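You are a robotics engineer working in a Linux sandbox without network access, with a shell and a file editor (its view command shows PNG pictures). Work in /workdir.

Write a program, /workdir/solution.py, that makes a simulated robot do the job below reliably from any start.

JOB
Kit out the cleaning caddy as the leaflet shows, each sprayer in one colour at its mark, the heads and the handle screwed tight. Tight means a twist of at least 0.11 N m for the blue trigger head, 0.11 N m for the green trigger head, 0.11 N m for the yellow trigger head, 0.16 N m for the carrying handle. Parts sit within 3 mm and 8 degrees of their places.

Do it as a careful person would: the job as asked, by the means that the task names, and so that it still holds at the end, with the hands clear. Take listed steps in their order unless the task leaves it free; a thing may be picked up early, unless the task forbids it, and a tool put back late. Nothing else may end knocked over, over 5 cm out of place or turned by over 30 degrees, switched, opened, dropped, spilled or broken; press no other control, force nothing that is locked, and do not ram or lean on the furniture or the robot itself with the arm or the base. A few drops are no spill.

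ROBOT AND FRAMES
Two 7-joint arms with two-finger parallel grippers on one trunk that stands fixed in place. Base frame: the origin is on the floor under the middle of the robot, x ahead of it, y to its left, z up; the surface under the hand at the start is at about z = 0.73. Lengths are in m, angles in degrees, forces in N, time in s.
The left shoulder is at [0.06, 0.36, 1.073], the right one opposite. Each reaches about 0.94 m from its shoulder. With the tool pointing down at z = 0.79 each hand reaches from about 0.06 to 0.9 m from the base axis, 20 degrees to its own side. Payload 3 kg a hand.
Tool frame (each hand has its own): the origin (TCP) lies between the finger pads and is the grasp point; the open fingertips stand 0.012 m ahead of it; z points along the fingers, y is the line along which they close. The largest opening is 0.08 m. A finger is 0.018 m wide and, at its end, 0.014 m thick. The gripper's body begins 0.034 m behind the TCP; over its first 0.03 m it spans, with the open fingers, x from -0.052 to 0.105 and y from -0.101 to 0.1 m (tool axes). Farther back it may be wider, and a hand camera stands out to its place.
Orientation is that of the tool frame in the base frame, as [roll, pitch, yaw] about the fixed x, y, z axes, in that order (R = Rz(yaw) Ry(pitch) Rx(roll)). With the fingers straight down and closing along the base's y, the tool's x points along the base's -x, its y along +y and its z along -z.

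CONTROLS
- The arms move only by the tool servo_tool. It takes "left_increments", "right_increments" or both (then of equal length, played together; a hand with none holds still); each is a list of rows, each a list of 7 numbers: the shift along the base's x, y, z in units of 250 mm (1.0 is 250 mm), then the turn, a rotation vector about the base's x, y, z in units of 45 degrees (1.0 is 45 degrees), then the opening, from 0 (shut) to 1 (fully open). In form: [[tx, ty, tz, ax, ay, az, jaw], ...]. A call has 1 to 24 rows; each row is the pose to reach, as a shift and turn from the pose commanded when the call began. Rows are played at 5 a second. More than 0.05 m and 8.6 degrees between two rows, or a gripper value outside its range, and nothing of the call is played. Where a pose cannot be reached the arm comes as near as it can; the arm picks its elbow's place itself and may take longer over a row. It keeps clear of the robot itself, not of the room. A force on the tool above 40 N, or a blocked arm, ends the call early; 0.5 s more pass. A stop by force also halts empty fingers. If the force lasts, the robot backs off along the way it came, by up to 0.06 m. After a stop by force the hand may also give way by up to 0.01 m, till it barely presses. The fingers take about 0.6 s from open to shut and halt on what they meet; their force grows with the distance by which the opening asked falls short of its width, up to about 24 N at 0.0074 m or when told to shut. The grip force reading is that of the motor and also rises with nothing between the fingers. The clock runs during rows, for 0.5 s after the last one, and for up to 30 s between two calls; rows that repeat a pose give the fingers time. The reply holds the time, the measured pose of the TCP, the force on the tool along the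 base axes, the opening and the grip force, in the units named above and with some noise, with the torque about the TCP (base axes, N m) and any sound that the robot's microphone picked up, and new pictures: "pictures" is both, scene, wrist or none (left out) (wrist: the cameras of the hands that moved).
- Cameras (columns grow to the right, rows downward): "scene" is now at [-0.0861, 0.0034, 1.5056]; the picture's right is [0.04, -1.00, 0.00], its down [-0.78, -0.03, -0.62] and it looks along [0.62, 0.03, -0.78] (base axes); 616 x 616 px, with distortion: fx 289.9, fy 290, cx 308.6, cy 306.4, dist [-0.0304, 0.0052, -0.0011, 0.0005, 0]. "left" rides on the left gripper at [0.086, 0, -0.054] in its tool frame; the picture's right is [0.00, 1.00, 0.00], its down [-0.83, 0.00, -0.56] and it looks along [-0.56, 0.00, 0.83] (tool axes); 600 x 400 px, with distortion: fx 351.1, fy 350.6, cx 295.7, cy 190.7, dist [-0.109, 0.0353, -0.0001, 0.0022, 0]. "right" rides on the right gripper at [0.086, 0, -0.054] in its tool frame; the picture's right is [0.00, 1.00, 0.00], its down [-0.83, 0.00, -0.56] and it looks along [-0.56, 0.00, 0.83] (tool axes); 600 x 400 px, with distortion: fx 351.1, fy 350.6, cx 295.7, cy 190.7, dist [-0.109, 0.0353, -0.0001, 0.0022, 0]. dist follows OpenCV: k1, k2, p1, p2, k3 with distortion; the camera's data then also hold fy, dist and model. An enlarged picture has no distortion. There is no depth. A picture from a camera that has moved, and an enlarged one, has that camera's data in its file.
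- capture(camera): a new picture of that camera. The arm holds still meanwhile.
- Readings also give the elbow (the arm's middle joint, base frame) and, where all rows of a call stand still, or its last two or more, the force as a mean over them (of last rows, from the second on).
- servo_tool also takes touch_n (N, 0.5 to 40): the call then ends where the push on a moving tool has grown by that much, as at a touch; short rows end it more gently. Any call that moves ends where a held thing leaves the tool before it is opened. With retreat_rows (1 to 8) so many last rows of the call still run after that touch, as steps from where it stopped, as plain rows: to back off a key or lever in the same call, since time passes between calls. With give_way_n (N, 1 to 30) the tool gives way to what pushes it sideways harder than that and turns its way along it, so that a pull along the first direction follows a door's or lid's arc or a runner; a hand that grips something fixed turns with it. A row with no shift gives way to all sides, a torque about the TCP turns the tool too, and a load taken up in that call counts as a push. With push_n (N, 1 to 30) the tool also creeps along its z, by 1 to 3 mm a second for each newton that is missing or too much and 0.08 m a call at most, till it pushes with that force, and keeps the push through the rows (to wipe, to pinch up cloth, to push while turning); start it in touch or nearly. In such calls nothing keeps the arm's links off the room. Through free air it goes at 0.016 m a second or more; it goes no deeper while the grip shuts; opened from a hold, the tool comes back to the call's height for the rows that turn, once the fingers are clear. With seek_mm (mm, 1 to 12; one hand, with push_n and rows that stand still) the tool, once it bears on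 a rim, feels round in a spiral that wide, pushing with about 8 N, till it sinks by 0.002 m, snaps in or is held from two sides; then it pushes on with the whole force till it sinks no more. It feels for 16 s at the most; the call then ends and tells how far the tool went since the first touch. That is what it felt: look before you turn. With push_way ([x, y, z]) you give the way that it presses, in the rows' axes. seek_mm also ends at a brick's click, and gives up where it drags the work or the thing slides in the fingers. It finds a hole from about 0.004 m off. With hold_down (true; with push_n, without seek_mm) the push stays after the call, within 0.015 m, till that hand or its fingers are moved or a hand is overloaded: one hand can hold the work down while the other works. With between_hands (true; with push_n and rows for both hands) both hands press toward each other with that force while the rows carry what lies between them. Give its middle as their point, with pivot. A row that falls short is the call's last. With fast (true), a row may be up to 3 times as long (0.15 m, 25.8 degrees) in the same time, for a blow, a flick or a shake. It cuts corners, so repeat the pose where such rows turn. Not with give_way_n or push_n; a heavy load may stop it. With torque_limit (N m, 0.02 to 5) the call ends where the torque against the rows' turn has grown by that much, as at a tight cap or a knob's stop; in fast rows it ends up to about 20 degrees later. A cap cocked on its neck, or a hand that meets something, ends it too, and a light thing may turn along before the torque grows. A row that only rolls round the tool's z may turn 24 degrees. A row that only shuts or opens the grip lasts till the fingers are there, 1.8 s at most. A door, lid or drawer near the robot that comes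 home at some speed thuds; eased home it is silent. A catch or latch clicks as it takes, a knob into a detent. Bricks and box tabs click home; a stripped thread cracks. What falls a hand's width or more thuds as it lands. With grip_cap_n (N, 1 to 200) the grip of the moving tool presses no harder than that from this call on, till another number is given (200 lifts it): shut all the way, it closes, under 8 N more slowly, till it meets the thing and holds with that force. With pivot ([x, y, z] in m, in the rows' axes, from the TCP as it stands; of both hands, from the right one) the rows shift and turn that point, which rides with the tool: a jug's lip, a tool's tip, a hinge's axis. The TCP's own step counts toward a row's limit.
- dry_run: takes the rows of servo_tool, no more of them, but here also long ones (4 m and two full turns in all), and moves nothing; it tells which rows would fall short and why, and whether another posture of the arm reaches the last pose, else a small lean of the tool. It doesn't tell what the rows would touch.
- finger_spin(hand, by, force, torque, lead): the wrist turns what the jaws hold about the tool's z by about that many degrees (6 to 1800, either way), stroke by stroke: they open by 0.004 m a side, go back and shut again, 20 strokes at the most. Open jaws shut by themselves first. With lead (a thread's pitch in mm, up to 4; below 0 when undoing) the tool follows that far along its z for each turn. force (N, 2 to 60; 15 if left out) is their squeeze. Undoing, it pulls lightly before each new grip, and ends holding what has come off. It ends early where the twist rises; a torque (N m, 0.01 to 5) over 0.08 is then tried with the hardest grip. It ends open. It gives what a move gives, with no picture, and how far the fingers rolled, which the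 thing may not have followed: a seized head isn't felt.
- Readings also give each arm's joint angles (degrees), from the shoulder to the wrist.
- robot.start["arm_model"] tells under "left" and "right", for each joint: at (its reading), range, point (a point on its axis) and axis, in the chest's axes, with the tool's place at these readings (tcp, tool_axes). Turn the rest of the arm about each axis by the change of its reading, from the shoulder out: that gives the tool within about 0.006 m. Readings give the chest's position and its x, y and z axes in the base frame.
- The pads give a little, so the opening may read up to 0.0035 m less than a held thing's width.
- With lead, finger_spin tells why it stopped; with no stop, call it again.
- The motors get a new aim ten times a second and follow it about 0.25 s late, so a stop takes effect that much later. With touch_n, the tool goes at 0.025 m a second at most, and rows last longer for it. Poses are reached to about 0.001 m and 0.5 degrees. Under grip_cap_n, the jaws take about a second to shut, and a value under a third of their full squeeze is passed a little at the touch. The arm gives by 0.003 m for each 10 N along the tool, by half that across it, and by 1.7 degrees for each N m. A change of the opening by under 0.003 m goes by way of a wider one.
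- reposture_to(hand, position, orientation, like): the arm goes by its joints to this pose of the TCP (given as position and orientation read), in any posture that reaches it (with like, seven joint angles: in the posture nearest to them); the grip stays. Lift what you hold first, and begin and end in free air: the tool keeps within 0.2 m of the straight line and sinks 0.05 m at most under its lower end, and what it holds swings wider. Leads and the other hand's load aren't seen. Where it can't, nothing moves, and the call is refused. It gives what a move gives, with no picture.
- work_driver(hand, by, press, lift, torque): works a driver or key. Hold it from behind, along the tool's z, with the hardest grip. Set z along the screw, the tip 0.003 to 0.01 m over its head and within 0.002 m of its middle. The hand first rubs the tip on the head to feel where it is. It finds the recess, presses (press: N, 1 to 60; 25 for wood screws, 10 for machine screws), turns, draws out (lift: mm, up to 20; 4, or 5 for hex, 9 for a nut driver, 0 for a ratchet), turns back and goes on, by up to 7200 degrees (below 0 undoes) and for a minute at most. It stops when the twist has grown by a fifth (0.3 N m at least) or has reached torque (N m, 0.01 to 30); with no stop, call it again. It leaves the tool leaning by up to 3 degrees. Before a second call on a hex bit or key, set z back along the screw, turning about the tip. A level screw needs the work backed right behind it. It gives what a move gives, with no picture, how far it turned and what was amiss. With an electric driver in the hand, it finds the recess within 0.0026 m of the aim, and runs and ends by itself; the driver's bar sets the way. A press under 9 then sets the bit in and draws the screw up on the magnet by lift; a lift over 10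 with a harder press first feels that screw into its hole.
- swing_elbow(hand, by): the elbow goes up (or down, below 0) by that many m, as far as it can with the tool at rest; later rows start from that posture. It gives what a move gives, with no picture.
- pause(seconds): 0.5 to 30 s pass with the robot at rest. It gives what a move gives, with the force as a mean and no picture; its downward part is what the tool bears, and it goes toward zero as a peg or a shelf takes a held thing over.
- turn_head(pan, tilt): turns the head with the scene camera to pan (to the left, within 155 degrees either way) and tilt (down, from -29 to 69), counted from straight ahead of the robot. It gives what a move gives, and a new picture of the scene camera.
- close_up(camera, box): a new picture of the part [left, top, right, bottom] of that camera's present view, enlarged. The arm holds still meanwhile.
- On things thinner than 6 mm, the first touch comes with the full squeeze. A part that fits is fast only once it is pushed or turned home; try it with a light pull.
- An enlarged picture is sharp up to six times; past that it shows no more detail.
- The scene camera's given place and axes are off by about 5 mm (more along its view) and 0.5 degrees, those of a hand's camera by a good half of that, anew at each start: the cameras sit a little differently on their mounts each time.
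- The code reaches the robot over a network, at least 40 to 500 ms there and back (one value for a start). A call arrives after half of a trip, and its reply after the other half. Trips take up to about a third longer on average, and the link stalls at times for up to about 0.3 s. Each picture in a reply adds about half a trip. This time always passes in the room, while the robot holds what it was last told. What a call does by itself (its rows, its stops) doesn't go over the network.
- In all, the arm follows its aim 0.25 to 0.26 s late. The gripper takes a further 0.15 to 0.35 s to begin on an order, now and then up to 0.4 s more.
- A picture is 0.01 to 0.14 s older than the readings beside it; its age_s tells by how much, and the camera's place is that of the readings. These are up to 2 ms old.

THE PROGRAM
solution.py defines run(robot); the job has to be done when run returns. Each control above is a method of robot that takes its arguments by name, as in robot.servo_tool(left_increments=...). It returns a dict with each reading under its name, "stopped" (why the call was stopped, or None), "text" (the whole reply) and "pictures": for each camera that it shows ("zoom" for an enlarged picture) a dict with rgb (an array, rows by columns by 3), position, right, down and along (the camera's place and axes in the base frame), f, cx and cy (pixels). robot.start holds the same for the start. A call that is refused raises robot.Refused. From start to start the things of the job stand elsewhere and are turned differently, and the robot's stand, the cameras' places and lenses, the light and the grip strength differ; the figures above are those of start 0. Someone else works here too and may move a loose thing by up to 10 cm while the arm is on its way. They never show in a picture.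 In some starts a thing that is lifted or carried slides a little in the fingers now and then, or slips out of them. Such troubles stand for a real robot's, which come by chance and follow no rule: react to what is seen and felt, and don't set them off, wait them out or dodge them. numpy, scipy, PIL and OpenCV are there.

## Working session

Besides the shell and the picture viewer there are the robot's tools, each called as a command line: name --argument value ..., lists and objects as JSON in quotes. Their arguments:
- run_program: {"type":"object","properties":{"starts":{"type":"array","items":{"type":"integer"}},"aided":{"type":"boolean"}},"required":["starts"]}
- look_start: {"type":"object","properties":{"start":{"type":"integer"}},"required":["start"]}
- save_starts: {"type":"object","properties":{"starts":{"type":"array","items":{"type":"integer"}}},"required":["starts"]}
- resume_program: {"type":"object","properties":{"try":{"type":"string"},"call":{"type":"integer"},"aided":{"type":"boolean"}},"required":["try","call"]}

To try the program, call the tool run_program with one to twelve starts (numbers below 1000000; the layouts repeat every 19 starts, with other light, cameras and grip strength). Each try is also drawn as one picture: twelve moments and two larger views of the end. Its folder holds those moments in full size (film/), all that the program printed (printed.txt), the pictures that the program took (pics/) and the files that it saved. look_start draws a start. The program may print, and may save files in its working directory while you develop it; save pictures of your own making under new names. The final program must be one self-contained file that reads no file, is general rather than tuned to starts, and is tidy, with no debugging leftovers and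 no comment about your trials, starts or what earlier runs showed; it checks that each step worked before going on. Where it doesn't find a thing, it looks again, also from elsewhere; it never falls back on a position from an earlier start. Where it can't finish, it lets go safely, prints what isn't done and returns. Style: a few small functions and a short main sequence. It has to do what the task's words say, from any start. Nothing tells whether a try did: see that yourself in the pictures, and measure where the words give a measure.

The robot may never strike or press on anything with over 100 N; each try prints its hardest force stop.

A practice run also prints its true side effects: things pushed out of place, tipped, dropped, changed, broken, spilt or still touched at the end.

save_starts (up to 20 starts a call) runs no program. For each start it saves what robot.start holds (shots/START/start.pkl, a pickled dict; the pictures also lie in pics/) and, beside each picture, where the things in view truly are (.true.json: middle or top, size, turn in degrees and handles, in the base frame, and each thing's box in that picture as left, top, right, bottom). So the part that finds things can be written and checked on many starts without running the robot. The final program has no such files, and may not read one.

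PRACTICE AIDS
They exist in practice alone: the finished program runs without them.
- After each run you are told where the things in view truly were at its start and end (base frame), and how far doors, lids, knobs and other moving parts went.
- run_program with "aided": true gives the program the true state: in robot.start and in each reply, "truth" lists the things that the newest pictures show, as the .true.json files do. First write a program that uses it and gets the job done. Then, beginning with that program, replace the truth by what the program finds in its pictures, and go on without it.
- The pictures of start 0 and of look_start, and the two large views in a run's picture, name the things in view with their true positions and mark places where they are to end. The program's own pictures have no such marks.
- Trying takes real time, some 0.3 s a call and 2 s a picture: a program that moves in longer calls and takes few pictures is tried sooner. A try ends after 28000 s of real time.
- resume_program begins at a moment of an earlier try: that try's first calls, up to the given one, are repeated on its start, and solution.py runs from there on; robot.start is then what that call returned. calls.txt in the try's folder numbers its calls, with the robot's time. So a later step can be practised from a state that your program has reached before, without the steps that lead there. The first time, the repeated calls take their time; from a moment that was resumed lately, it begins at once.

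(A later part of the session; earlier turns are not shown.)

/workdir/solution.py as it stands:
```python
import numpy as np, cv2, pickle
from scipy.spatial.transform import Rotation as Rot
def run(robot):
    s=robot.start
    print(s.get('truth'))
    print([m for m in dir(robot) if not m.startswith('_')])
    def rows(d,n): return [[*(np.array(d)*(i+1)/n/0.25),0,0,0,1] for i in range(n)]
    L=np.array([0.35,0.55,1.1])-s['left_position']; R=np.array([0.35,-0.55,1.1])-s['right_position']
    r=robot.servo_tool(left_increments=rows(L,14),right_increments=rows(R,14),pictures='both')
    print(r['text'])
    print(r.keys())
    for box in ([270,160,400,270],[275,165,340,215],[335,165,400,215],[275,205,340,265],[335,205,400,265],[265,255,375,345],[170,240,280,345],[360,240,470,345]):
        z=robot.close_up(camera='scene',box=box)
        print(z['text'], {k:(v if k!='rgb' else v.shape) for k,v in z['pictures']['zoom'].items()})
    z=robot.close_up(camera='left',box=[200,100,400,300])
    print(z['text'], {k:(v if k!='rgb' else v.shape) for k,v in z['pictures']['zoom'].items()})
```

View /workdir/dev/a.png

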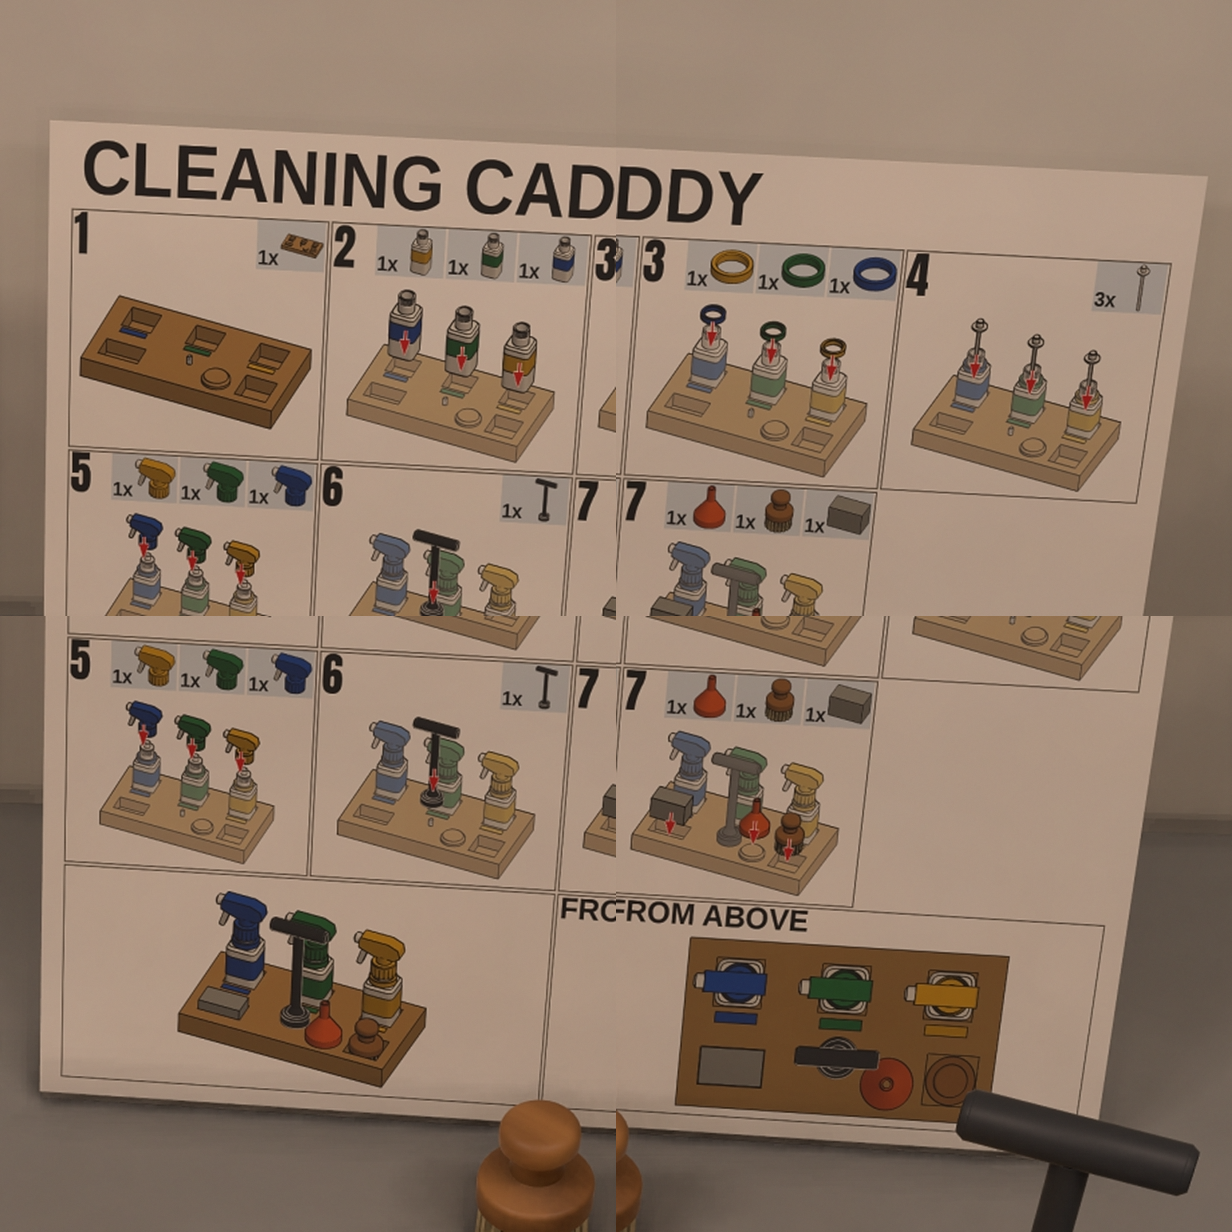

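View /workdir/dev/b.png

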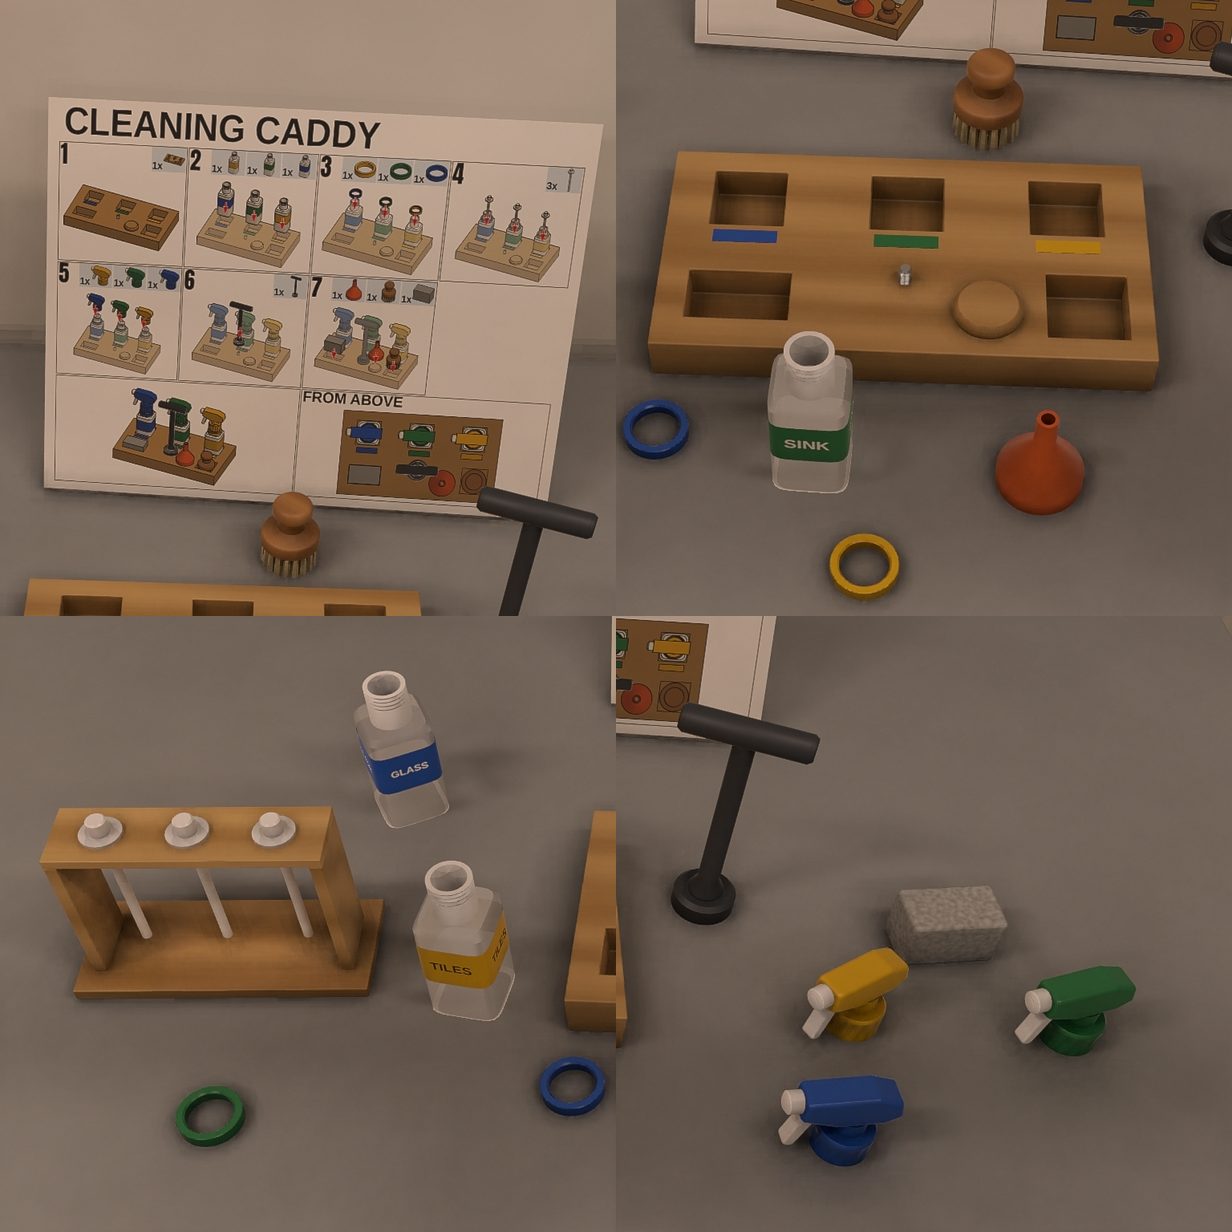

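View /workdir/dev/m1.png

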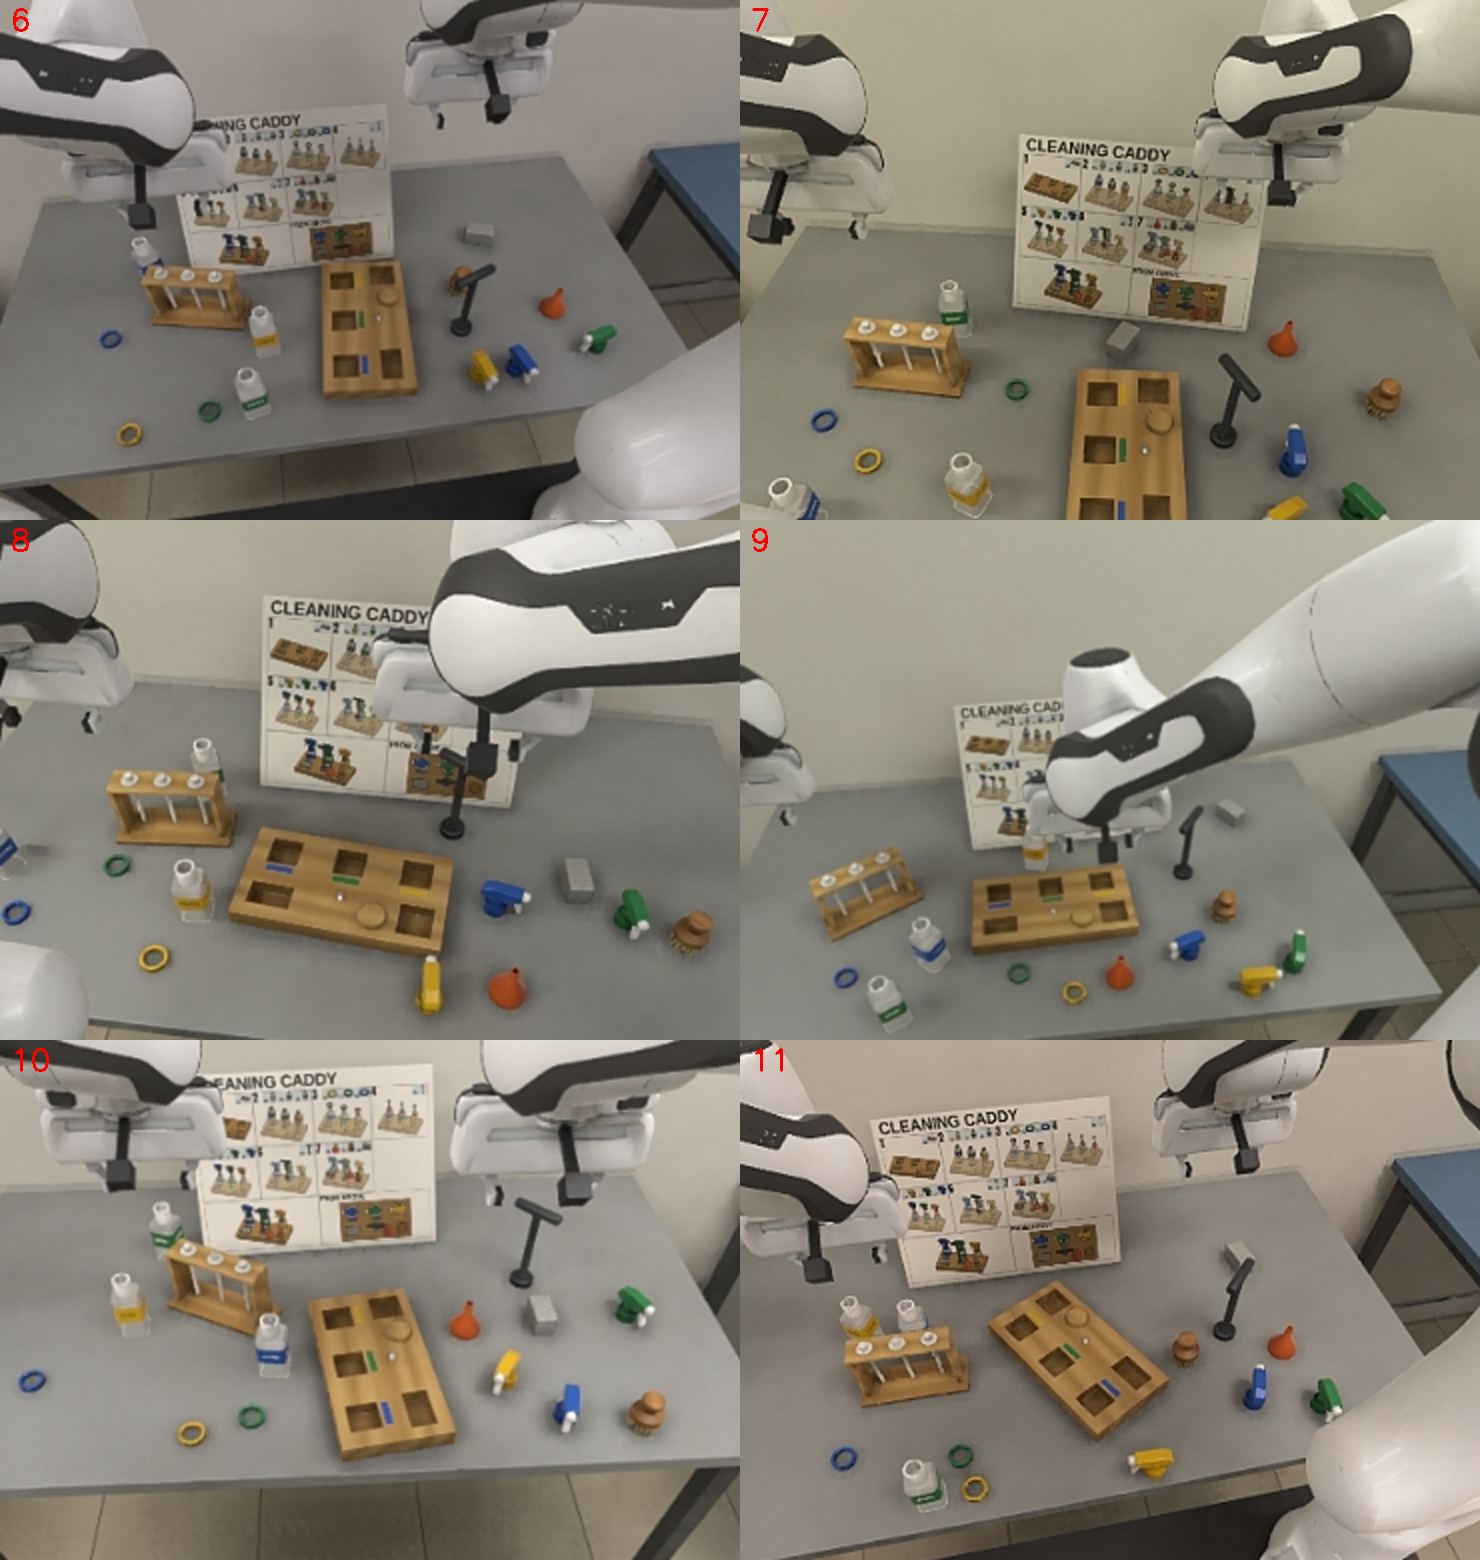

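View /workdir/dev/m2.png

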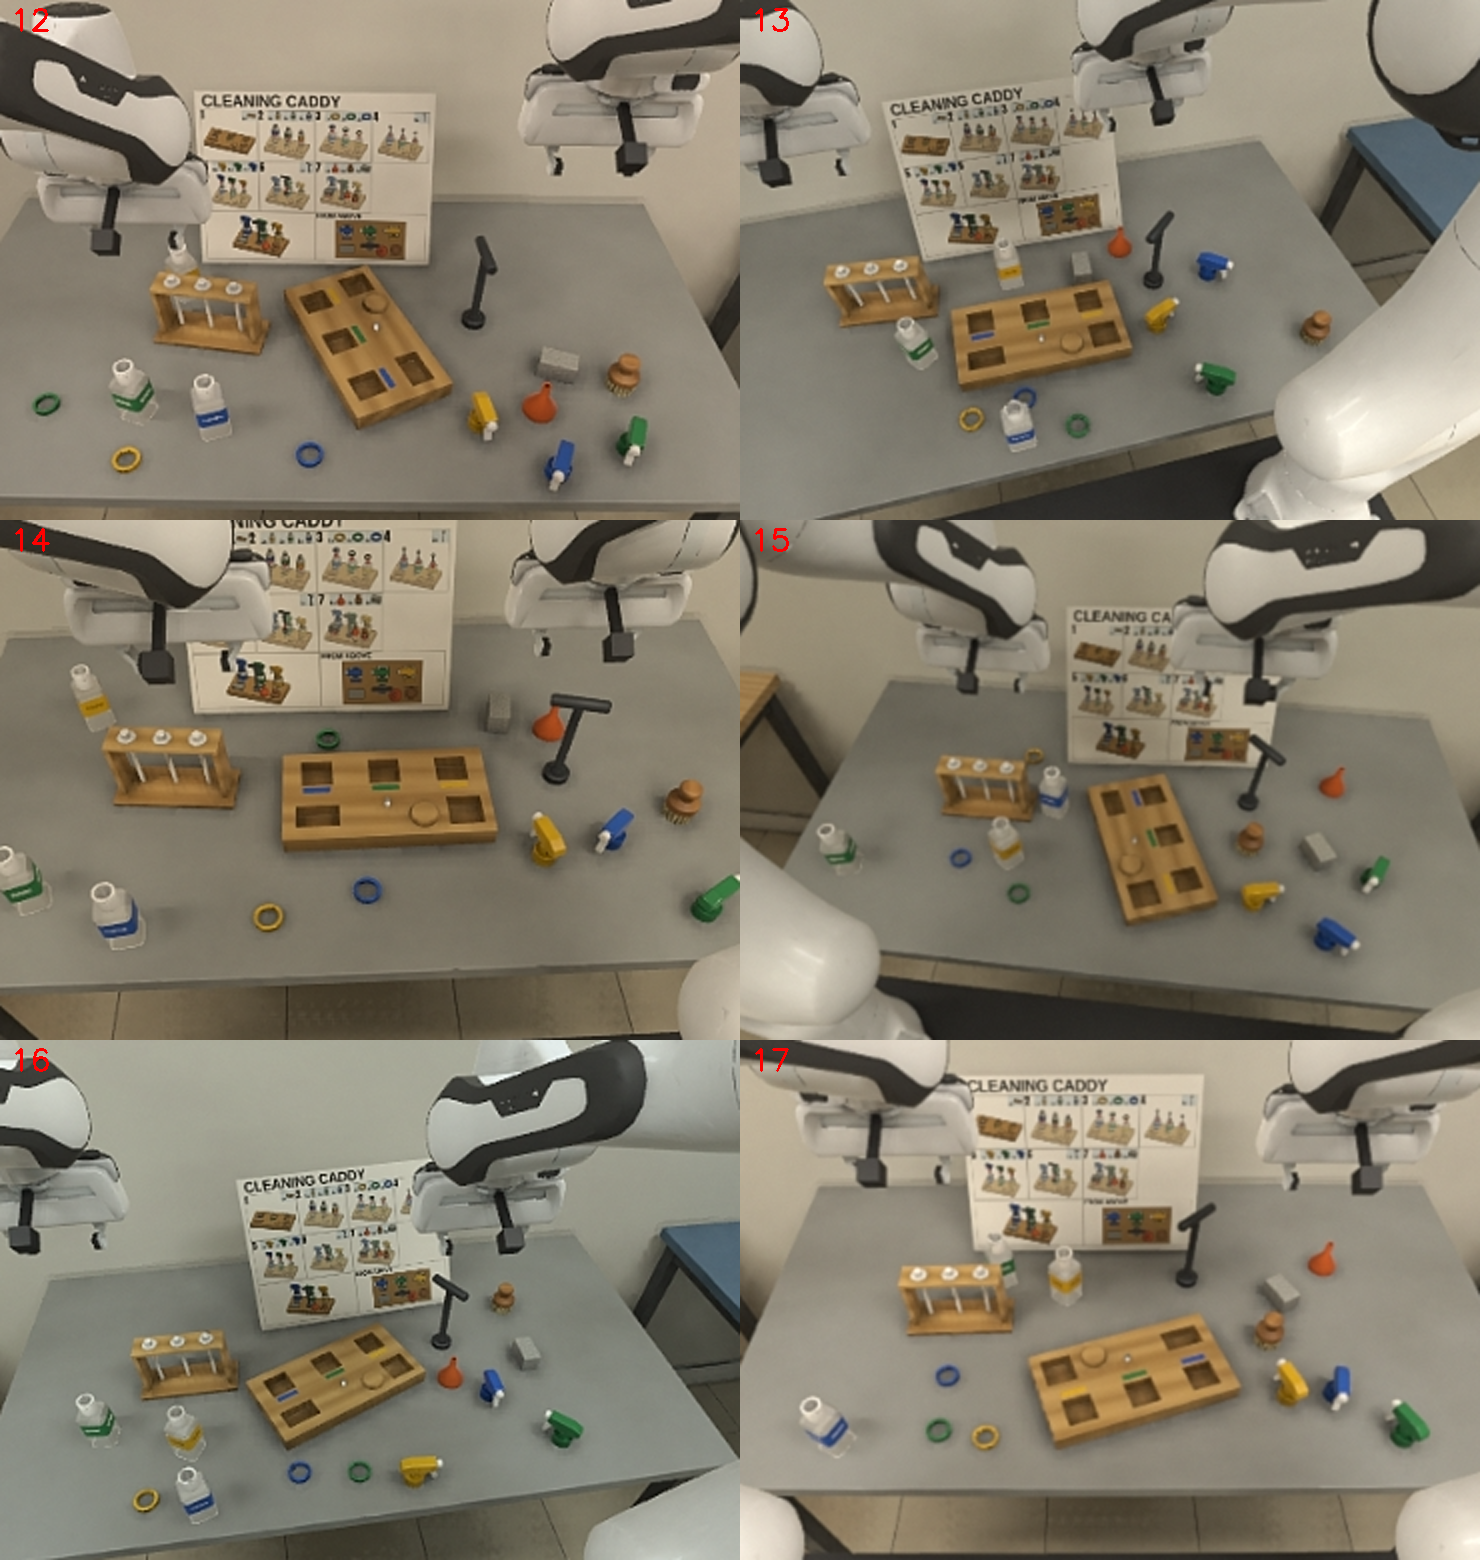

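save_starts --starts '[19,20,21,22,29,1000,5003]'

```text
shots/19: start.pkl, pics/000_scene.true.json, pics/000_right.true.json, pics/000_left.true.json
shots/20: start.pkl, pics/000_scene.true.json, pics/000_right.true.json, pics/000_left.true.json
shots/21: start.pkl, pics/000_scene.true.json, pics/000_right.true.json, pics/000_left.true.json
shots/22: start.pkl, pics/000_scene.true.json, pics/000_right.true.json, pics/000_left.true.json
shots/29: start.pkl, pics/000_scene.true.json, pics/000_right.true.json, pics/000_left.true.json
shots/1000: start.pkl, pics/000_scene.true.json, pics/000_right.true.json, pics/000_left.true.json
shots/5003: start.pkl, pics/000_scene.true.json, pics/000_right.true.json, pics/000_left.true.json
```

```bash
cd /workdir; python3 - <<'E'
import json,pickle,os
for i in sorted(int(x) for x in os.listdir('shots')):
    t=json.load(open(f'/workdir/shots/{i}/pics/000_scene.true.json'))['things']
    s=pickle.load(open(f'shots/{i}/start.pkl','rb'))
    p=s['pictures']
    print(i,i%19,t[0]['centre'],t[0]['yaw'],t[0]['foot_top_z'],t[0]['size'],t[1]['centre'],s['head pan, tilt'],s['left_position'],s['right_position'],s['chest position'],p['scene']['f'],p['left']['f'],p['right']['f'],p['left']['rgb'].shape,len(t))
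E
```

```text
0 0 [0.585, -0.007, 0.751] -90.0 [0.73, 0.772] [0.3, 0.16, 0.042] [0.698, 0.273, 0.782] [2.5, 51.3] [0.4704, 0.2502, 1.0034] [0.6019, -0.1234, 0.9842] [-0.0, -0.0002, 1.0731] 289.9 351.1 351.1 (400, 600, 3) 16
1 1 [0.439, 0.038, 0.751] -6.0 [0.73, 0.772] [0.3, 0.16, 0.042] [0.602, 0.206, 0.782] [3.7, 59.2] [0.5059, 0.4393, 1.0597] [0.481, -0.0645, 1.0179] [-0.0, 0.0, 1.0729] 298.6 351.1 351.1 (400, 600, 3) 16
2 2 [0.516, -0.039, 0.751] -100.0 [0.73, 0.772] [0.3, 0.16, 0.042] [0.357, 0.102, 0.782] [-8.2, 56.8] [0.6116, 0.2047, 0.9945] [0.5232, -0.1985, 1.0459] [0.0001, 0.0, 1.073] 248.1 351.1 351.1 (400, 600, 3) 16
3 3 [0.452, -0.004, 0.751] 97.0 [0.73, 0.772] [0.3, 0.16, 0.042] [0.649, 0.155, 0.782] [0.6, 52.2] [0.5244, 0.2741, 0.9902] [0.5538, -0.2109, 1.0661] [-0.0001, 0.0002, 1.0731] 263.4 351.1 351.1 (400, 600, 3) 16
4 4 [0.504, 0.053, 0.751] -175.0 [0.73, 0.772] [0.3, 0.16, 0.042] [0.561, 0.204, 0.782] [6.2, 55.4] [0.4933, 0.3876, 0.984] [0.5226, -0.0947, 1.0845] [-0.0002, -0.0, 1.0732] 269.2 351.1 351.1 (400, 600, 3) 16
5 5 [0.503, -0.01, 0.751] 149.0 [0.73, 0.772] [0.3, 0.16, 0.042] [0.36, 0.363, 0.782] [-1.6, 60.2] [0.5072, 0.227, 1.0384] [0.5636, -0.1337, 1.0165] [-0.0, -0.0, 1.0729] 247.4 351.1 351.1 (400, 600, 3) 16
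6 6 [0.478, -0.104, 0.751] -5.0 [0.73, 0.772] [0.3, 0.16, 0.042] [0.668, 0.304, 0.782] [-7.8, 53.1] [0.4906, 0.1774, 1.0427] [0.5865, -0.2743, 1.0858] [0.0, -0.0, 1.0731] 249.3 351.1 351.1 (400, 600, 3) 16
7 7 [0.393, -0.003, 0.751] 2.0 [0.73, 0.772] [0.3, 0.16, 0.042] [0.259, 0.426, 0.782] [4.4, 46.9] [0.4928, 0.39, 1.0591] [0.6654, -0.17, 1.017] [-0.0001, -0.0001, 1.073] 303.7 351.1 351.1 (400, 600, 3) 16
8 8 [0.442, 0.089, 0.751] -95.0 [0.73, 0.772] [0.3, 0.16, 0.042] [0.433, 0.612, 0.782] [6.5, 51.5] [0.4017, 0.3996, 1.0668] [0.4078, -0.0476, 1.0703] [0.0, -0.0, 1.0729] 318.8 351.1 351.1 (400, 600, 3) 16
9 9 [0.563, 0.003, 0.751] -87.0 [0.73, 0.772] [0.3, 0.16, 0.042] [0.476, 0.22, 0.782] [-6.5, 44.0] [0.5478, 0.4285, 1.0208] [0.4793, -0.0752, 0.9857] [0.0002, -0.0001, 1.0731] 261.4 351.1 351.1 (400, 600, 3) 16
10 10 [0.589, -0.071, 0.751] 8.0 [0.73, 0.772] [0.3, 0.16, 0.042] [0.608, 0.083, 0.782] [-3.4, 48.7] [0.6415, 0.2116, 1.0461] [0.5417, -0.2379, 1.08] [-0.0001, 0.0002, 1.0729] 335.6 351.1 351.1 (400, 600, 3) 16
11 11 [0.471, -0.085, 0.751] 30.0 [0.73, 0.772] [0.3, 0.16, 0.042] [0.561, 0.181, 0.782] [-11.5, 55.6] [0.5267, 0.224, 0.9786] [0.5854, -0.3317, 1.0101] [0.0001, 0.0, 1.0729] 268.9 351.1 351.1 (400, 600, 3) 16
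12 12 [0.645, -0.006, 0.751] 25.0 [0.73, 0.772] [0.3, 0.16, 0.042] [0.478, 0.211, 0.782] [0.4, 45.9] [0.5847, 0.2865, 0.9937] [0.6274, -0.2868, 1.0818] [0.0001, -0.0, 1.0729] 322.6 351.1 351.1 (400, 600, 3) 16
13 13 [0.45, -0.05, 0.751] -90.0 [0.73, 0.772] [0.3, 0.16, 0.042] [0.264, 0.015, 0.782] [-13.8, 54.9] [0.5723, 0.2246, 1.0597] [0.5985, -0.262, 1.045] [0.0001, 0.0001, 1.073] 255.3 351.1 351.1 (400, 600, 3) 16
14 14 [0.532, -0.072, 0.751] -89.0 [0.73, 0.772] [0.3, 0.16, 0.042] [0.329, 0.278, 0.782] [-2.8, 55.0] [0.496, 0.1584, 1.0303] [0.5694, -0.3071, 0.9805] [0.0001, 0.0, 1.073] 332.9 351.1 351.1 (400, 600, 3) 16
15 15 [0.467, -0.018, 0.751] -160.0 [0.73, 0.772] [0.3, 0.16, 0.042] [0.543, 0.167, 0.782] [6.6, 55.1] [0.5915, 0.2658, 0.9838] [0.5045, -0.1182, 1.067] [-0.0001, -0.0002, 1.0731] 252.7 351.1 351.1 (400, 600, 3) 16
16 16 [0.586, -0.078, 0.751] -66.0 [0.73, 0.772] [0.3, 0.16, 0.042] [0.36, 0.168, 0.782] [-9.0, 48.0] [0.6017, 0.2941, 1.082] [0.5345, -0.2829, 1.0678] [0.0001, -0.0001, 1.0729] 266.0 351.1 351.1 (400, 600, 3) 16
17 17 [0.445, -0.054, 0.751] 108.0 [0.73, 0.772] [0.3, 0.16, 0.042] [0.337, 0.396, 0.782] [0.1, 54.1] [0.5402, 0.2447, 1.0579] [0.5425, -0.2949, 1.0451] [0.0002, 0.0, 1.0729] 292.1 351.1 351.1 (400, 600, 3) 16
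18 18 [0.439, -0.086, 0.751] -85.0 [0.73, 0.772] [0.3, 0.16, 0.042] [0.614, 0.002, 0.782] [-2.6, 46.9] [0.5678, 0.2089, 1.0457] [0.5482, -0.2918, 1.0823] [-0.0001, -0.0001, 1.0729] 315.6 351.1 351.1 (400, 600, 3) 16
19 0 [0.585, -0.007, 0.751] -90.0 [0.73, 0.772] [0.3, 0.16, 0.042] [0.698, 0.273, 0.782] [-0.4, 50.0] [0.5174, 0.3248, 1.0122] [0.5896, -0.1858, 1.0838] [-0.0, 0.0, 1.0729] 301.9 351.1 351.1 (400, 600, 3) 16
20 1 [0.439, 0.038, 0.751] -6.0 [0.73, 0.772] [0.3, 0.16, 0.042] [0.602, 0.206, 0.782] [2.3, 46.8] [0.5378, 0.3966, 1.0875] [0.6192, -0.1289, 1.0411] [0.0001, 0.0, 1.0729] 321.7 351.1 351.1 (400, 600, 3) 16
21 2 [0.516, -0.039, 0.751] -100.0 [0.73, 0.772] [0.3, 0.16, 0.042] [0.357, 0.102, 0.782] [-5.1, 53.3] [0.5951, 0.2068, 0.9846] [0.5414, -0.2176, 1.047] [-0.0001, -0.0, 1.073] 330.6 351.1 351.1 (400, 600, 3) 16
22 3 [0.452, -0.004, 0.751] 97.0 [0.73, 0.772] [0.3, 0.16, 0.042] [0.649, 0.155, 0.782] [1.6, 52.7] [0.5079, 0.2619, 1.0686] [0.589, -0.215, 1.0529] [0.0001, -0.0001, 1.0732] 318.0 351.1 351.1 (400, 600, 3) 16
29 10 [0.589, -0.071, 0.751] 8.0 [0.73, 0.772] [0.3, 0.16, 0.042] [0.608, 0.083, 0.782] [1.2, 49.0] [0.5943, 0.2563, 1.0288] [0.52, -0.237, 1.0878] [0.0, -0.0, 1.073] 255.7 351.1 351.1 (400, 600, 3) 16
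1000 12 [0.645, -0.006, 0.751] 25.0 [0.73, 0.772] [0.3, 0.16, 0.042] [0.478, 0.211, 0.782] [3.4, 50.3] [0.5301, 0.3021, 1.0216] [0.5662, -0.1623, 0.9822] [-0.0, -0.0001, 1.073] 261.0 351.1 351.1 (400, 600, 3) 16
5003 6 [0.478, -0.104, 0.751] -5.0 [0.73, 0.772] [0.3, 0.16, 0.042] [0.668, 0.304, 0.782] [-7.7, 49.1] [0.581, 0.196, 1.0262] [0.4983, -0.2467, 1.0089] [-0.0, -0.0, 1.073] 294.6 351.1 351.1 (400, 600, 3) 16
```

```bash
cd /workdir; cat > dev/lib0.py <<'E'
import numpy as np, cv2, pickle, time
from scipy.spatial.transform import Rotation as Rot
DOWN=np.diag([-1.,1,-1])
def Rz(a): return Rot.from_euler('z',a,degrees=True).as_matrix()
def tool(yaw,tilt=(0,0)):
    return Rot.from_rotvec([tilt[0],tilt[1],0],degrees=True).as_matrix()@Rz(yaw)@DOWN
class Arm:
    def __init__(s,robot,side,last):
        s.robot,s.side,s.last=robot,side,last; s.jaw=1.0
    def get(s,k): return s.last[s.side+'_'+k]
    @property
    def p(s): return np.array(s.get('position'))
    @property
    def R(s): return Rot.from_euler('xyz',s.get('orientation'),degrees=True).as_matrix()
    def call(s,name,**k):
        r=getattr(s.robot,name)(**k)
        s.last.update({a:b for a,b in r.items()})
        return r
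    def move(s,p=None,R=None,jaw=None,step=0.04,turn=8,rv=None,hold=0,**k):
        d=np.zeros(3) if p is None else np.array(p,float)-s.p
        if rv is None:
            rv=np.zeros(3) if R is None else Rot.from_matrix(R@s.R.T).as_rotvec(degrees=True)
        rv=np.array(rv,float)
        if jaw is not None: s.jaw=jaw
        n=int(max(1,np.ceil(np.linalg.norm(d)/step),np.ceil(np.linalg.norm(rv)/turn)))
        parts=int(np.ceil((n+hold)/24)); m=int(np.ceil(n/parts))
        for j in range(parts):
            rows=[[*(d/parts*(i+1)/m/0.25),*(rv/parts*(i+1)/m/45),s.jaw] for i in range(m)]
            if j==parts-1: rows+=[rows[-1]]*hold
            r=s.call('servo_tool',**{s.side+'_increments':[[float(x) for x in q] for q in rows]},**{'pictures':'none',**k})
            if r['stopped']: print('STOP',r['stopped']); break
        return r
    def show(s,tag=''):
        print(tag,s.side,'t',s.last['clock'],'p',s.get('position'),'o',s.get('orientation'),'F',s.get('force'),'T',s.get('ft_torque'),'open',s.get('opening'),'gf',s.get('grasp_force'))
    def extra(s,r):
        t=[l for l in r['text'].split('\n') if not l.startswith(('left','right','chest','head','clock'))]
        if t: print('   >>',t)
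CAM=np.array([0.086,0,-0.054]); ALONG=np.array([-0.5615,0,0.8275])
def view_pose(target,R,dist):
    return np.array(target)-R@(CAM+ALONG*dist)
def setup(robot):
    last=dict(robot.start)
    return Arm(robot,'left',last),Arm(robot,'right',last)
def truth(robot_or_reply,name):
    t=robot_or_reply['truth']
    return [x for x in t if name in x['name']]
SHOTS=[]
def snap(arm,tag,zoom=None,cam=None):
    cam=cam or arm.side
    if zoom is None: r=arm.call('capture',camera=cam); p=r['pictures'][cam]
    else: r=arm.call('close_up',camera=cam,box=zoom); p=r['pictures']['zoom']
    p=dict(p); p['tag']=tag; p['cam']=cam; p['tcp']=arm.p; p['R']=arm.R; p['truth']=r.get('truth')
    SHOTS.append(p); pickle.dump(p,open(f'shot{len(SHOTS):03d}.pkl','wb'))
    return p
E
cat > dev/e1.py <<'E'
def run(robot):
    L,R=setup(robot)
    T={x['name']:x for x in robot.start['truth']}
    R.move([0.35,-0.5,1.1])
    # caddy from many sides with the left hand
    c=np.array([0.585,-0.007,0.76])
    L.move([0.5,0.1,1.08])
    for yaw,tilt in [(0,(0,0)),(0,(0,30)),(-90,(0,0)),(-160,(0,0)),(-90,(0,0)),(0,(0,0)),(60,(0,0))]:
        Rt=tool(yaw,tilt)
        L.move(view_pose(c,Rt,0.36),Rt,hold=3); L.show()
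        snap(L,'caddy')
        snap(L,'caddy',[120,70,480,310])
    Rt=tool(0); L.move([0.45,0.25,1.05],Rt)
    for name,c,yaw,tilt,d,z in [('bottle',[0.534,0.205,0.79],0,(0,-25),0.25,[150,90,450,290]),('neck',[0.534,0.205,0.82],0,(0,-25),0.2,[225,140,375,240]),('neck top',[0.534,0.205,0.834],0,(0,30),0.2,[225,140,375,240]),
        ('ring',[0.433,0.343,0.734],0,(0,0),0.25,[225,140,375,240]),('ring top',[0.433,0.343,0.734],0,(0,30),0.25,[225,140,375,240]),('rack',[0.561,0.361,0.8],0,(0,-25),0.28,[120,70,480,310]),('tube',[0.561,0.361,0.84],0,(0,-25),0.2,[245,157,345,224]),('rack top',[0.561,0.361,0.84],0,(0,30),0.25,[120,70,480,310])]:
        Rt=tool(yaw,tilt); L.move(view_pose(c,Rt,d),Rt,hold=3); L.show(name); snap(L,name,z)
    L.move([0.4,0.45,1.1],tool(0))
    for name,c,yaw,tilt,d,z in [('head',[0.441,-0.269,0.76],0,(0,-25),0.25,[210,130,390,250]),('head top',[0.441,-0.269,0.77],0,(0,30),0.25,[210,130,390,250]),('funnel',[0.44,-0.086,0.76],0,(0,-25),0.25,[210,130,390,250]),
        ('pumice',[0.596,-0.364,0.75],0,(0,0),0.28,[210,130,390,250]),('handle',[0.63,-0.225,0.81],0,(0,-20),0.33,[120,70,480,310]),('brush',[0.727,-0.06,0.76],0,(0,-20),0.36,[235,150,355,230]),('stud',[0.565,-0.007,0.765],0,(0,-20),0.25,[210,130,390,250])]:
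        Rt=tool(yaw,tilt); p=view_pose(c,Rt,d); R.move([R.p[0],R.p[1],1.0]);R.move([p[0],p[1],1.0],Rt); R.move(p,Rt,hold=3); R.show(name); snap(R,name,z)
E
cat dev/lib0.py dev/e1.py > solution.py
```

```text
(no output)
```

run_program --starts '[0]' --aided true

```text
start 0: the program ran to its end; ended at 101 s after 69 calls; force stops 0; side effects: none; picture: runs/004_start0/film.png
truly, at the start (base frame, m): cleaning caddy middle [0.585, -0.007, 0.751], turned -90.0 degrees; blue-banded bottle middle [0.698, 0.273, 0.782], turned -62.0 degrees; blue neck ring middle [0.463, 0.136, 0.734], turned 170.0 degrees; dip tube middle [0.558, 0.411, 0.797], turned -87.0 degrees; green-banded bottle middle [0.445, 0.044, 0.782], turned -3.0 degrees; green neck ring middle [0.433, 0.343, 0.734], turned 123.0 degrees; dip tube middle [0.561, 0.361, 0.797], turned -87.0 degrees; yellow-banded bottle middle [0.534, 0.205, 0.782], turned -99.0 degrees; yellow neck ring middle [0.375, 0.011, 0.734], turned 55.0 degrees; dip tube middle [0.563, 0.311, 0.797], turned -87.0 degrees; pumice block middle [0.596, -0.364, 0.748], turned 96.0 degrees; round scrubbing brush middle [0.727, -0.06, 0.76], turned 53.0 degrees; small orange funnel middle [0.44, -0.086, 0.759], turned -18.0 degrees; blue trigger head middle [0.441, -0.269, 0.756], turned -82.0 degrees; green trigger head middle [0.524, -0.42, 0.756], turned -71.0 degrees; yellow trigger head middle [0.527, -0.291, 0.756], turned -58.0 degrees
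truly, at the end (base frame, m): cleaning caddy middle [0.585, -0.007, 0.751], turned -90.0 degrees; blue-banded bottle middle [0.698, 0.273, 0.782], turned -62.0 degrees; blue neck ring middle [0.463, 0.136, 0.734], turned 170.0 degrees; dip tube middle [0.558, 0.411, 0.797], turned -87.0 degrees; green-banded bottle middle [0.445, 0.044, 0.782], turned -3.0 degrees; green neck ring middle [0.433, 0.343, 0.734], turned 123.0 degrees; dip tube middle [0.561, 0.361, 0.797], turned -87.0 degrees; yellow-banded bottle middle [0.534, 0.205, 0.782], turned -99.0 degrees; yellow neck ring middle [0.375, 0.011, 0.734], turned 55.0 degrees; dip tube middle [0.563, 0.311, 0.797], turned -87.0 degrees; pumice block middle [0.596, -0.364, 0.748], turned 96.0 degrees; round scrubbing brush middle [0.727, -0.06, 0.76], turned 53.0 degrees; small orange funnel middle [0.44, -0.086, 0.759], turned -18.0 degrees; blue trigger head middle [0.441, -0.269, 0.756], turned -82.0 degrees; green trigger head middle [0.524, -0.42, 0.756], turned -71.0 degrees; yellow trigger head middle [0.527, -0.291, 0.756], turned -58.0 degrees
] T [0.04, -0.03, -0.01] open 0.0801 gf 0.2
 left t 19.0 p [0.694, 0.0334, 1.0038] o [-179.8, 0.1, 20.0] F [0.1, -0.4, 0.0] T [0.01, -0.03, 0.02] open 0.0801 gf 0.0
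 left t 23.1 p [0.5844, 0.1096, 1.0035] o [179.8, 0.0, 90.2] F [0.0, -0.2, -0.2] T [0.01, 0.0, 0.0] open 0.0801 gf 0.1
 left t 27.8 p [0.4697, -0.0069, 1.0044] o [-179.9, 0.0, 179.5] F [-0.6, -0.6, -0.2] T [0.0, -0.01, 0.02] open 0.0801 gf 0.0
 left t 31.7 p [0.5264, -0.1094, 1.0047] o [179.9, -0.1, -119.6] F [0.2, 0.0, -0.4] T [-0.01, -0.02, 0.03] open 0.0801 gf 0.1
bottle left t 37.9 p [0.4223, 0.2052, 0.9052] o [179.8, 24.5, -179.9] F [0.0, 0.7, 0.3] T [-0.02, -0.01, -0.01] open 0.0801 gf 0.1
neck left t 40.1 p [0.463, 0.2054, 0.9073] o [-179.8, 25.5, 179.8] F [-0.3, 0.2, 0.3] T [0.02, -0.03, 0.01] open 0.0801 gf 0.1
neck top left t 43.4 p [0.5674, 0.2039, 0.9455] o [179.8, -30.1, -179.8] F [-0.1, -0.2, -0.1] T [0.0, -0.02, 0.02] open 0.0801 gf 0.1
ring left t 46.6 p [0.3803, 0.3424, 0.8858] o [179.8, -0.1, 180.0] F [0.9, 0.6, -0.5] T [-0.01, 0.02, -0.02] open 0.0801 gf 0.0
ring top left t 49.3 p [0.4606, 0.345, 0.8939] o [-179.6, -30.0, -180.0] F [-0.9, 0.7, 0.4] T [0.01, 0.02, -0.01] open 0.0801 gf 0.0
rack left t 52.7 p [0.4214, 0.3594, 0.9307] o [179.8, 24.9, -179.9] F [-0.4, -0.2, -0.4] T [-0.01, -0.01, 0.01] open 0.0801 gf 0.0
tube left t 54.9 p [0.4894, 0.3612, 0.9305] o [179.8, 24.9, -179.9] F [0.4, 0.3, 0.3] T [0.03, -0.02, 0.03] open 0.0801 gf 0.1
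rack top left t 58.1 p [0.5901, 0.3617, 0.9993] o [-179.7, -29.8, 179.7] F [-0.1, 0.1, 0.3] T [0.01, 0.01, 0.0] open 0.0801 gf 0.1
head right t 65.8 p [0.3397, -0.3752, 0.9995] o [179.9, 13.7, -179.7] F [0.1, -0.4, 0.0] T [0.02, -0.01, 0.03] open 0.0801 gf 0.0
head top right t 70.9 p [0.4698, -0.2674, 0.9302] o [179.8, -29.8, 179.9] F [-0.2, 0.2, 0.4] T [-0.02, 0.03, 0.05] open 0.0801 gf 0.0
funnel right t 77.1 p [0.3285, -0.0846, 0.8768] o [-180.0, 24.7, -180.0] F [-0.1, 0.9, 1.1] T [-0.01, 0.01, 0.01] open 0.0801 gf 0.2
pumice right t 83.6 p [0.5243, -0.3646, 0.9272] o [-179.9, -0.2, 179.7] F [0.3, 0.0, -0.4] T [0.01, -0.01, 0.0] open 0.0801 gf 0.0
handle right t 88.4 p [0.4619, -0.2245, 0.9823] o [179.6, 19.7, 179.7] F [1.4, 0.3, -0.7] T [0.0, -0.02, -0.05] open 0.0801 gf 0.1
brush right t 95.0 p [0.5361, -0.0607, 0.9488] o [-179.9, 20.0, 179.8] F [-0.8, -0.4, -0.1] T [0.03, 0.01, 0.01] open 0.0801 gf 0.1
stud right t 100.0 p [0.4593, -0.0057, 0.8903] o [-179.9, 20.1, -179.6] F [0.1, 0.1, -0.2] T [0.04, 0.01, -0.01] open 0.0801 gf 0.1
```

```bash
cd /workdir; ls runs/004_start0 | head -40; grep -E "STOP|head right" runs/004_start0/printed.txt; cat > dev/sheet.py <<'E'
import sys,pickle,cv2,numpy as np,glob
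def sheet(ims,cols,out,w=600):
    ims=[cv2.resize(i,(w,int(i.shape[0]*w/i.shape[1]))) if i.shape[1]!=w else i for i in ims]
    h=max(i.shape[0] for i in ims)
    ims=[np.pad(i,((0,h-i.shape[0]),(0,0),(0,0))) for i in ims]
    while len(ims)%cols: ims.append(np.zeros_like(ims[0]))
    cv2.imwrite(out,np.vstack([np.hstack(ims[i:i+cols]) for i in range(0,len(ims),cols)]))
if __name__=='__main__':
    run=sys.argv[1]; ids=eval(sys.argv[2]); ims=[]
    for i in ids:
        p=pickle.load(open(f'{run}/shot{i:03d}.pkl','rb')); im=p['rgb'][...,::-1].copy()
        cv2.putText(im,f"{i} {p['tag']}",(5,20),0,0.6,(0,0,255),2); ims.append(im)
    sheet(ims,int(sys.argv[3]) if len(sys.argv)>3 else 3,'dev/a.png')
E
python3 dev/sheet.py runs/004_start0 "[3,4,9,15,16,17,18,19,20,21,22]"; cp dev/a.png dev/b.png; python3 dev/sheet.py runs/004_start0 "range(23,30)"
```

```text
calls.txt
film
film.png
pics
printed.txt
shot001.pkl
shot002.pkl
shot003.pkl
shot004.pkl
shot005.pkl
shot006.pkl
shot007.pkl
shot008.pkl
shot009.pkl
shot010.pkl
shot011.pkl
shot012.pkl
shot013.pkl
shot014.pkl
shot015.pkl
shot016.pkl
shot017.pkl
shot018.pkl
shot019.pkl
shot020.pkl
shot021.pkl
shot022.pkl
shot023.pkl
shot024.pkl
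shot025.pkl
shot026.pkl
shot027.pkl
shot028.pkl
shot029.pkl
solution.py
head right t 65.8 p [0.3397, -0.3752, 0.9995] o [179.9, 13.7, -179.7] F [0.1, -0.4, 0.0] T [0.02, -0.01, 0.03] open 0.0801 gf 0.0
```

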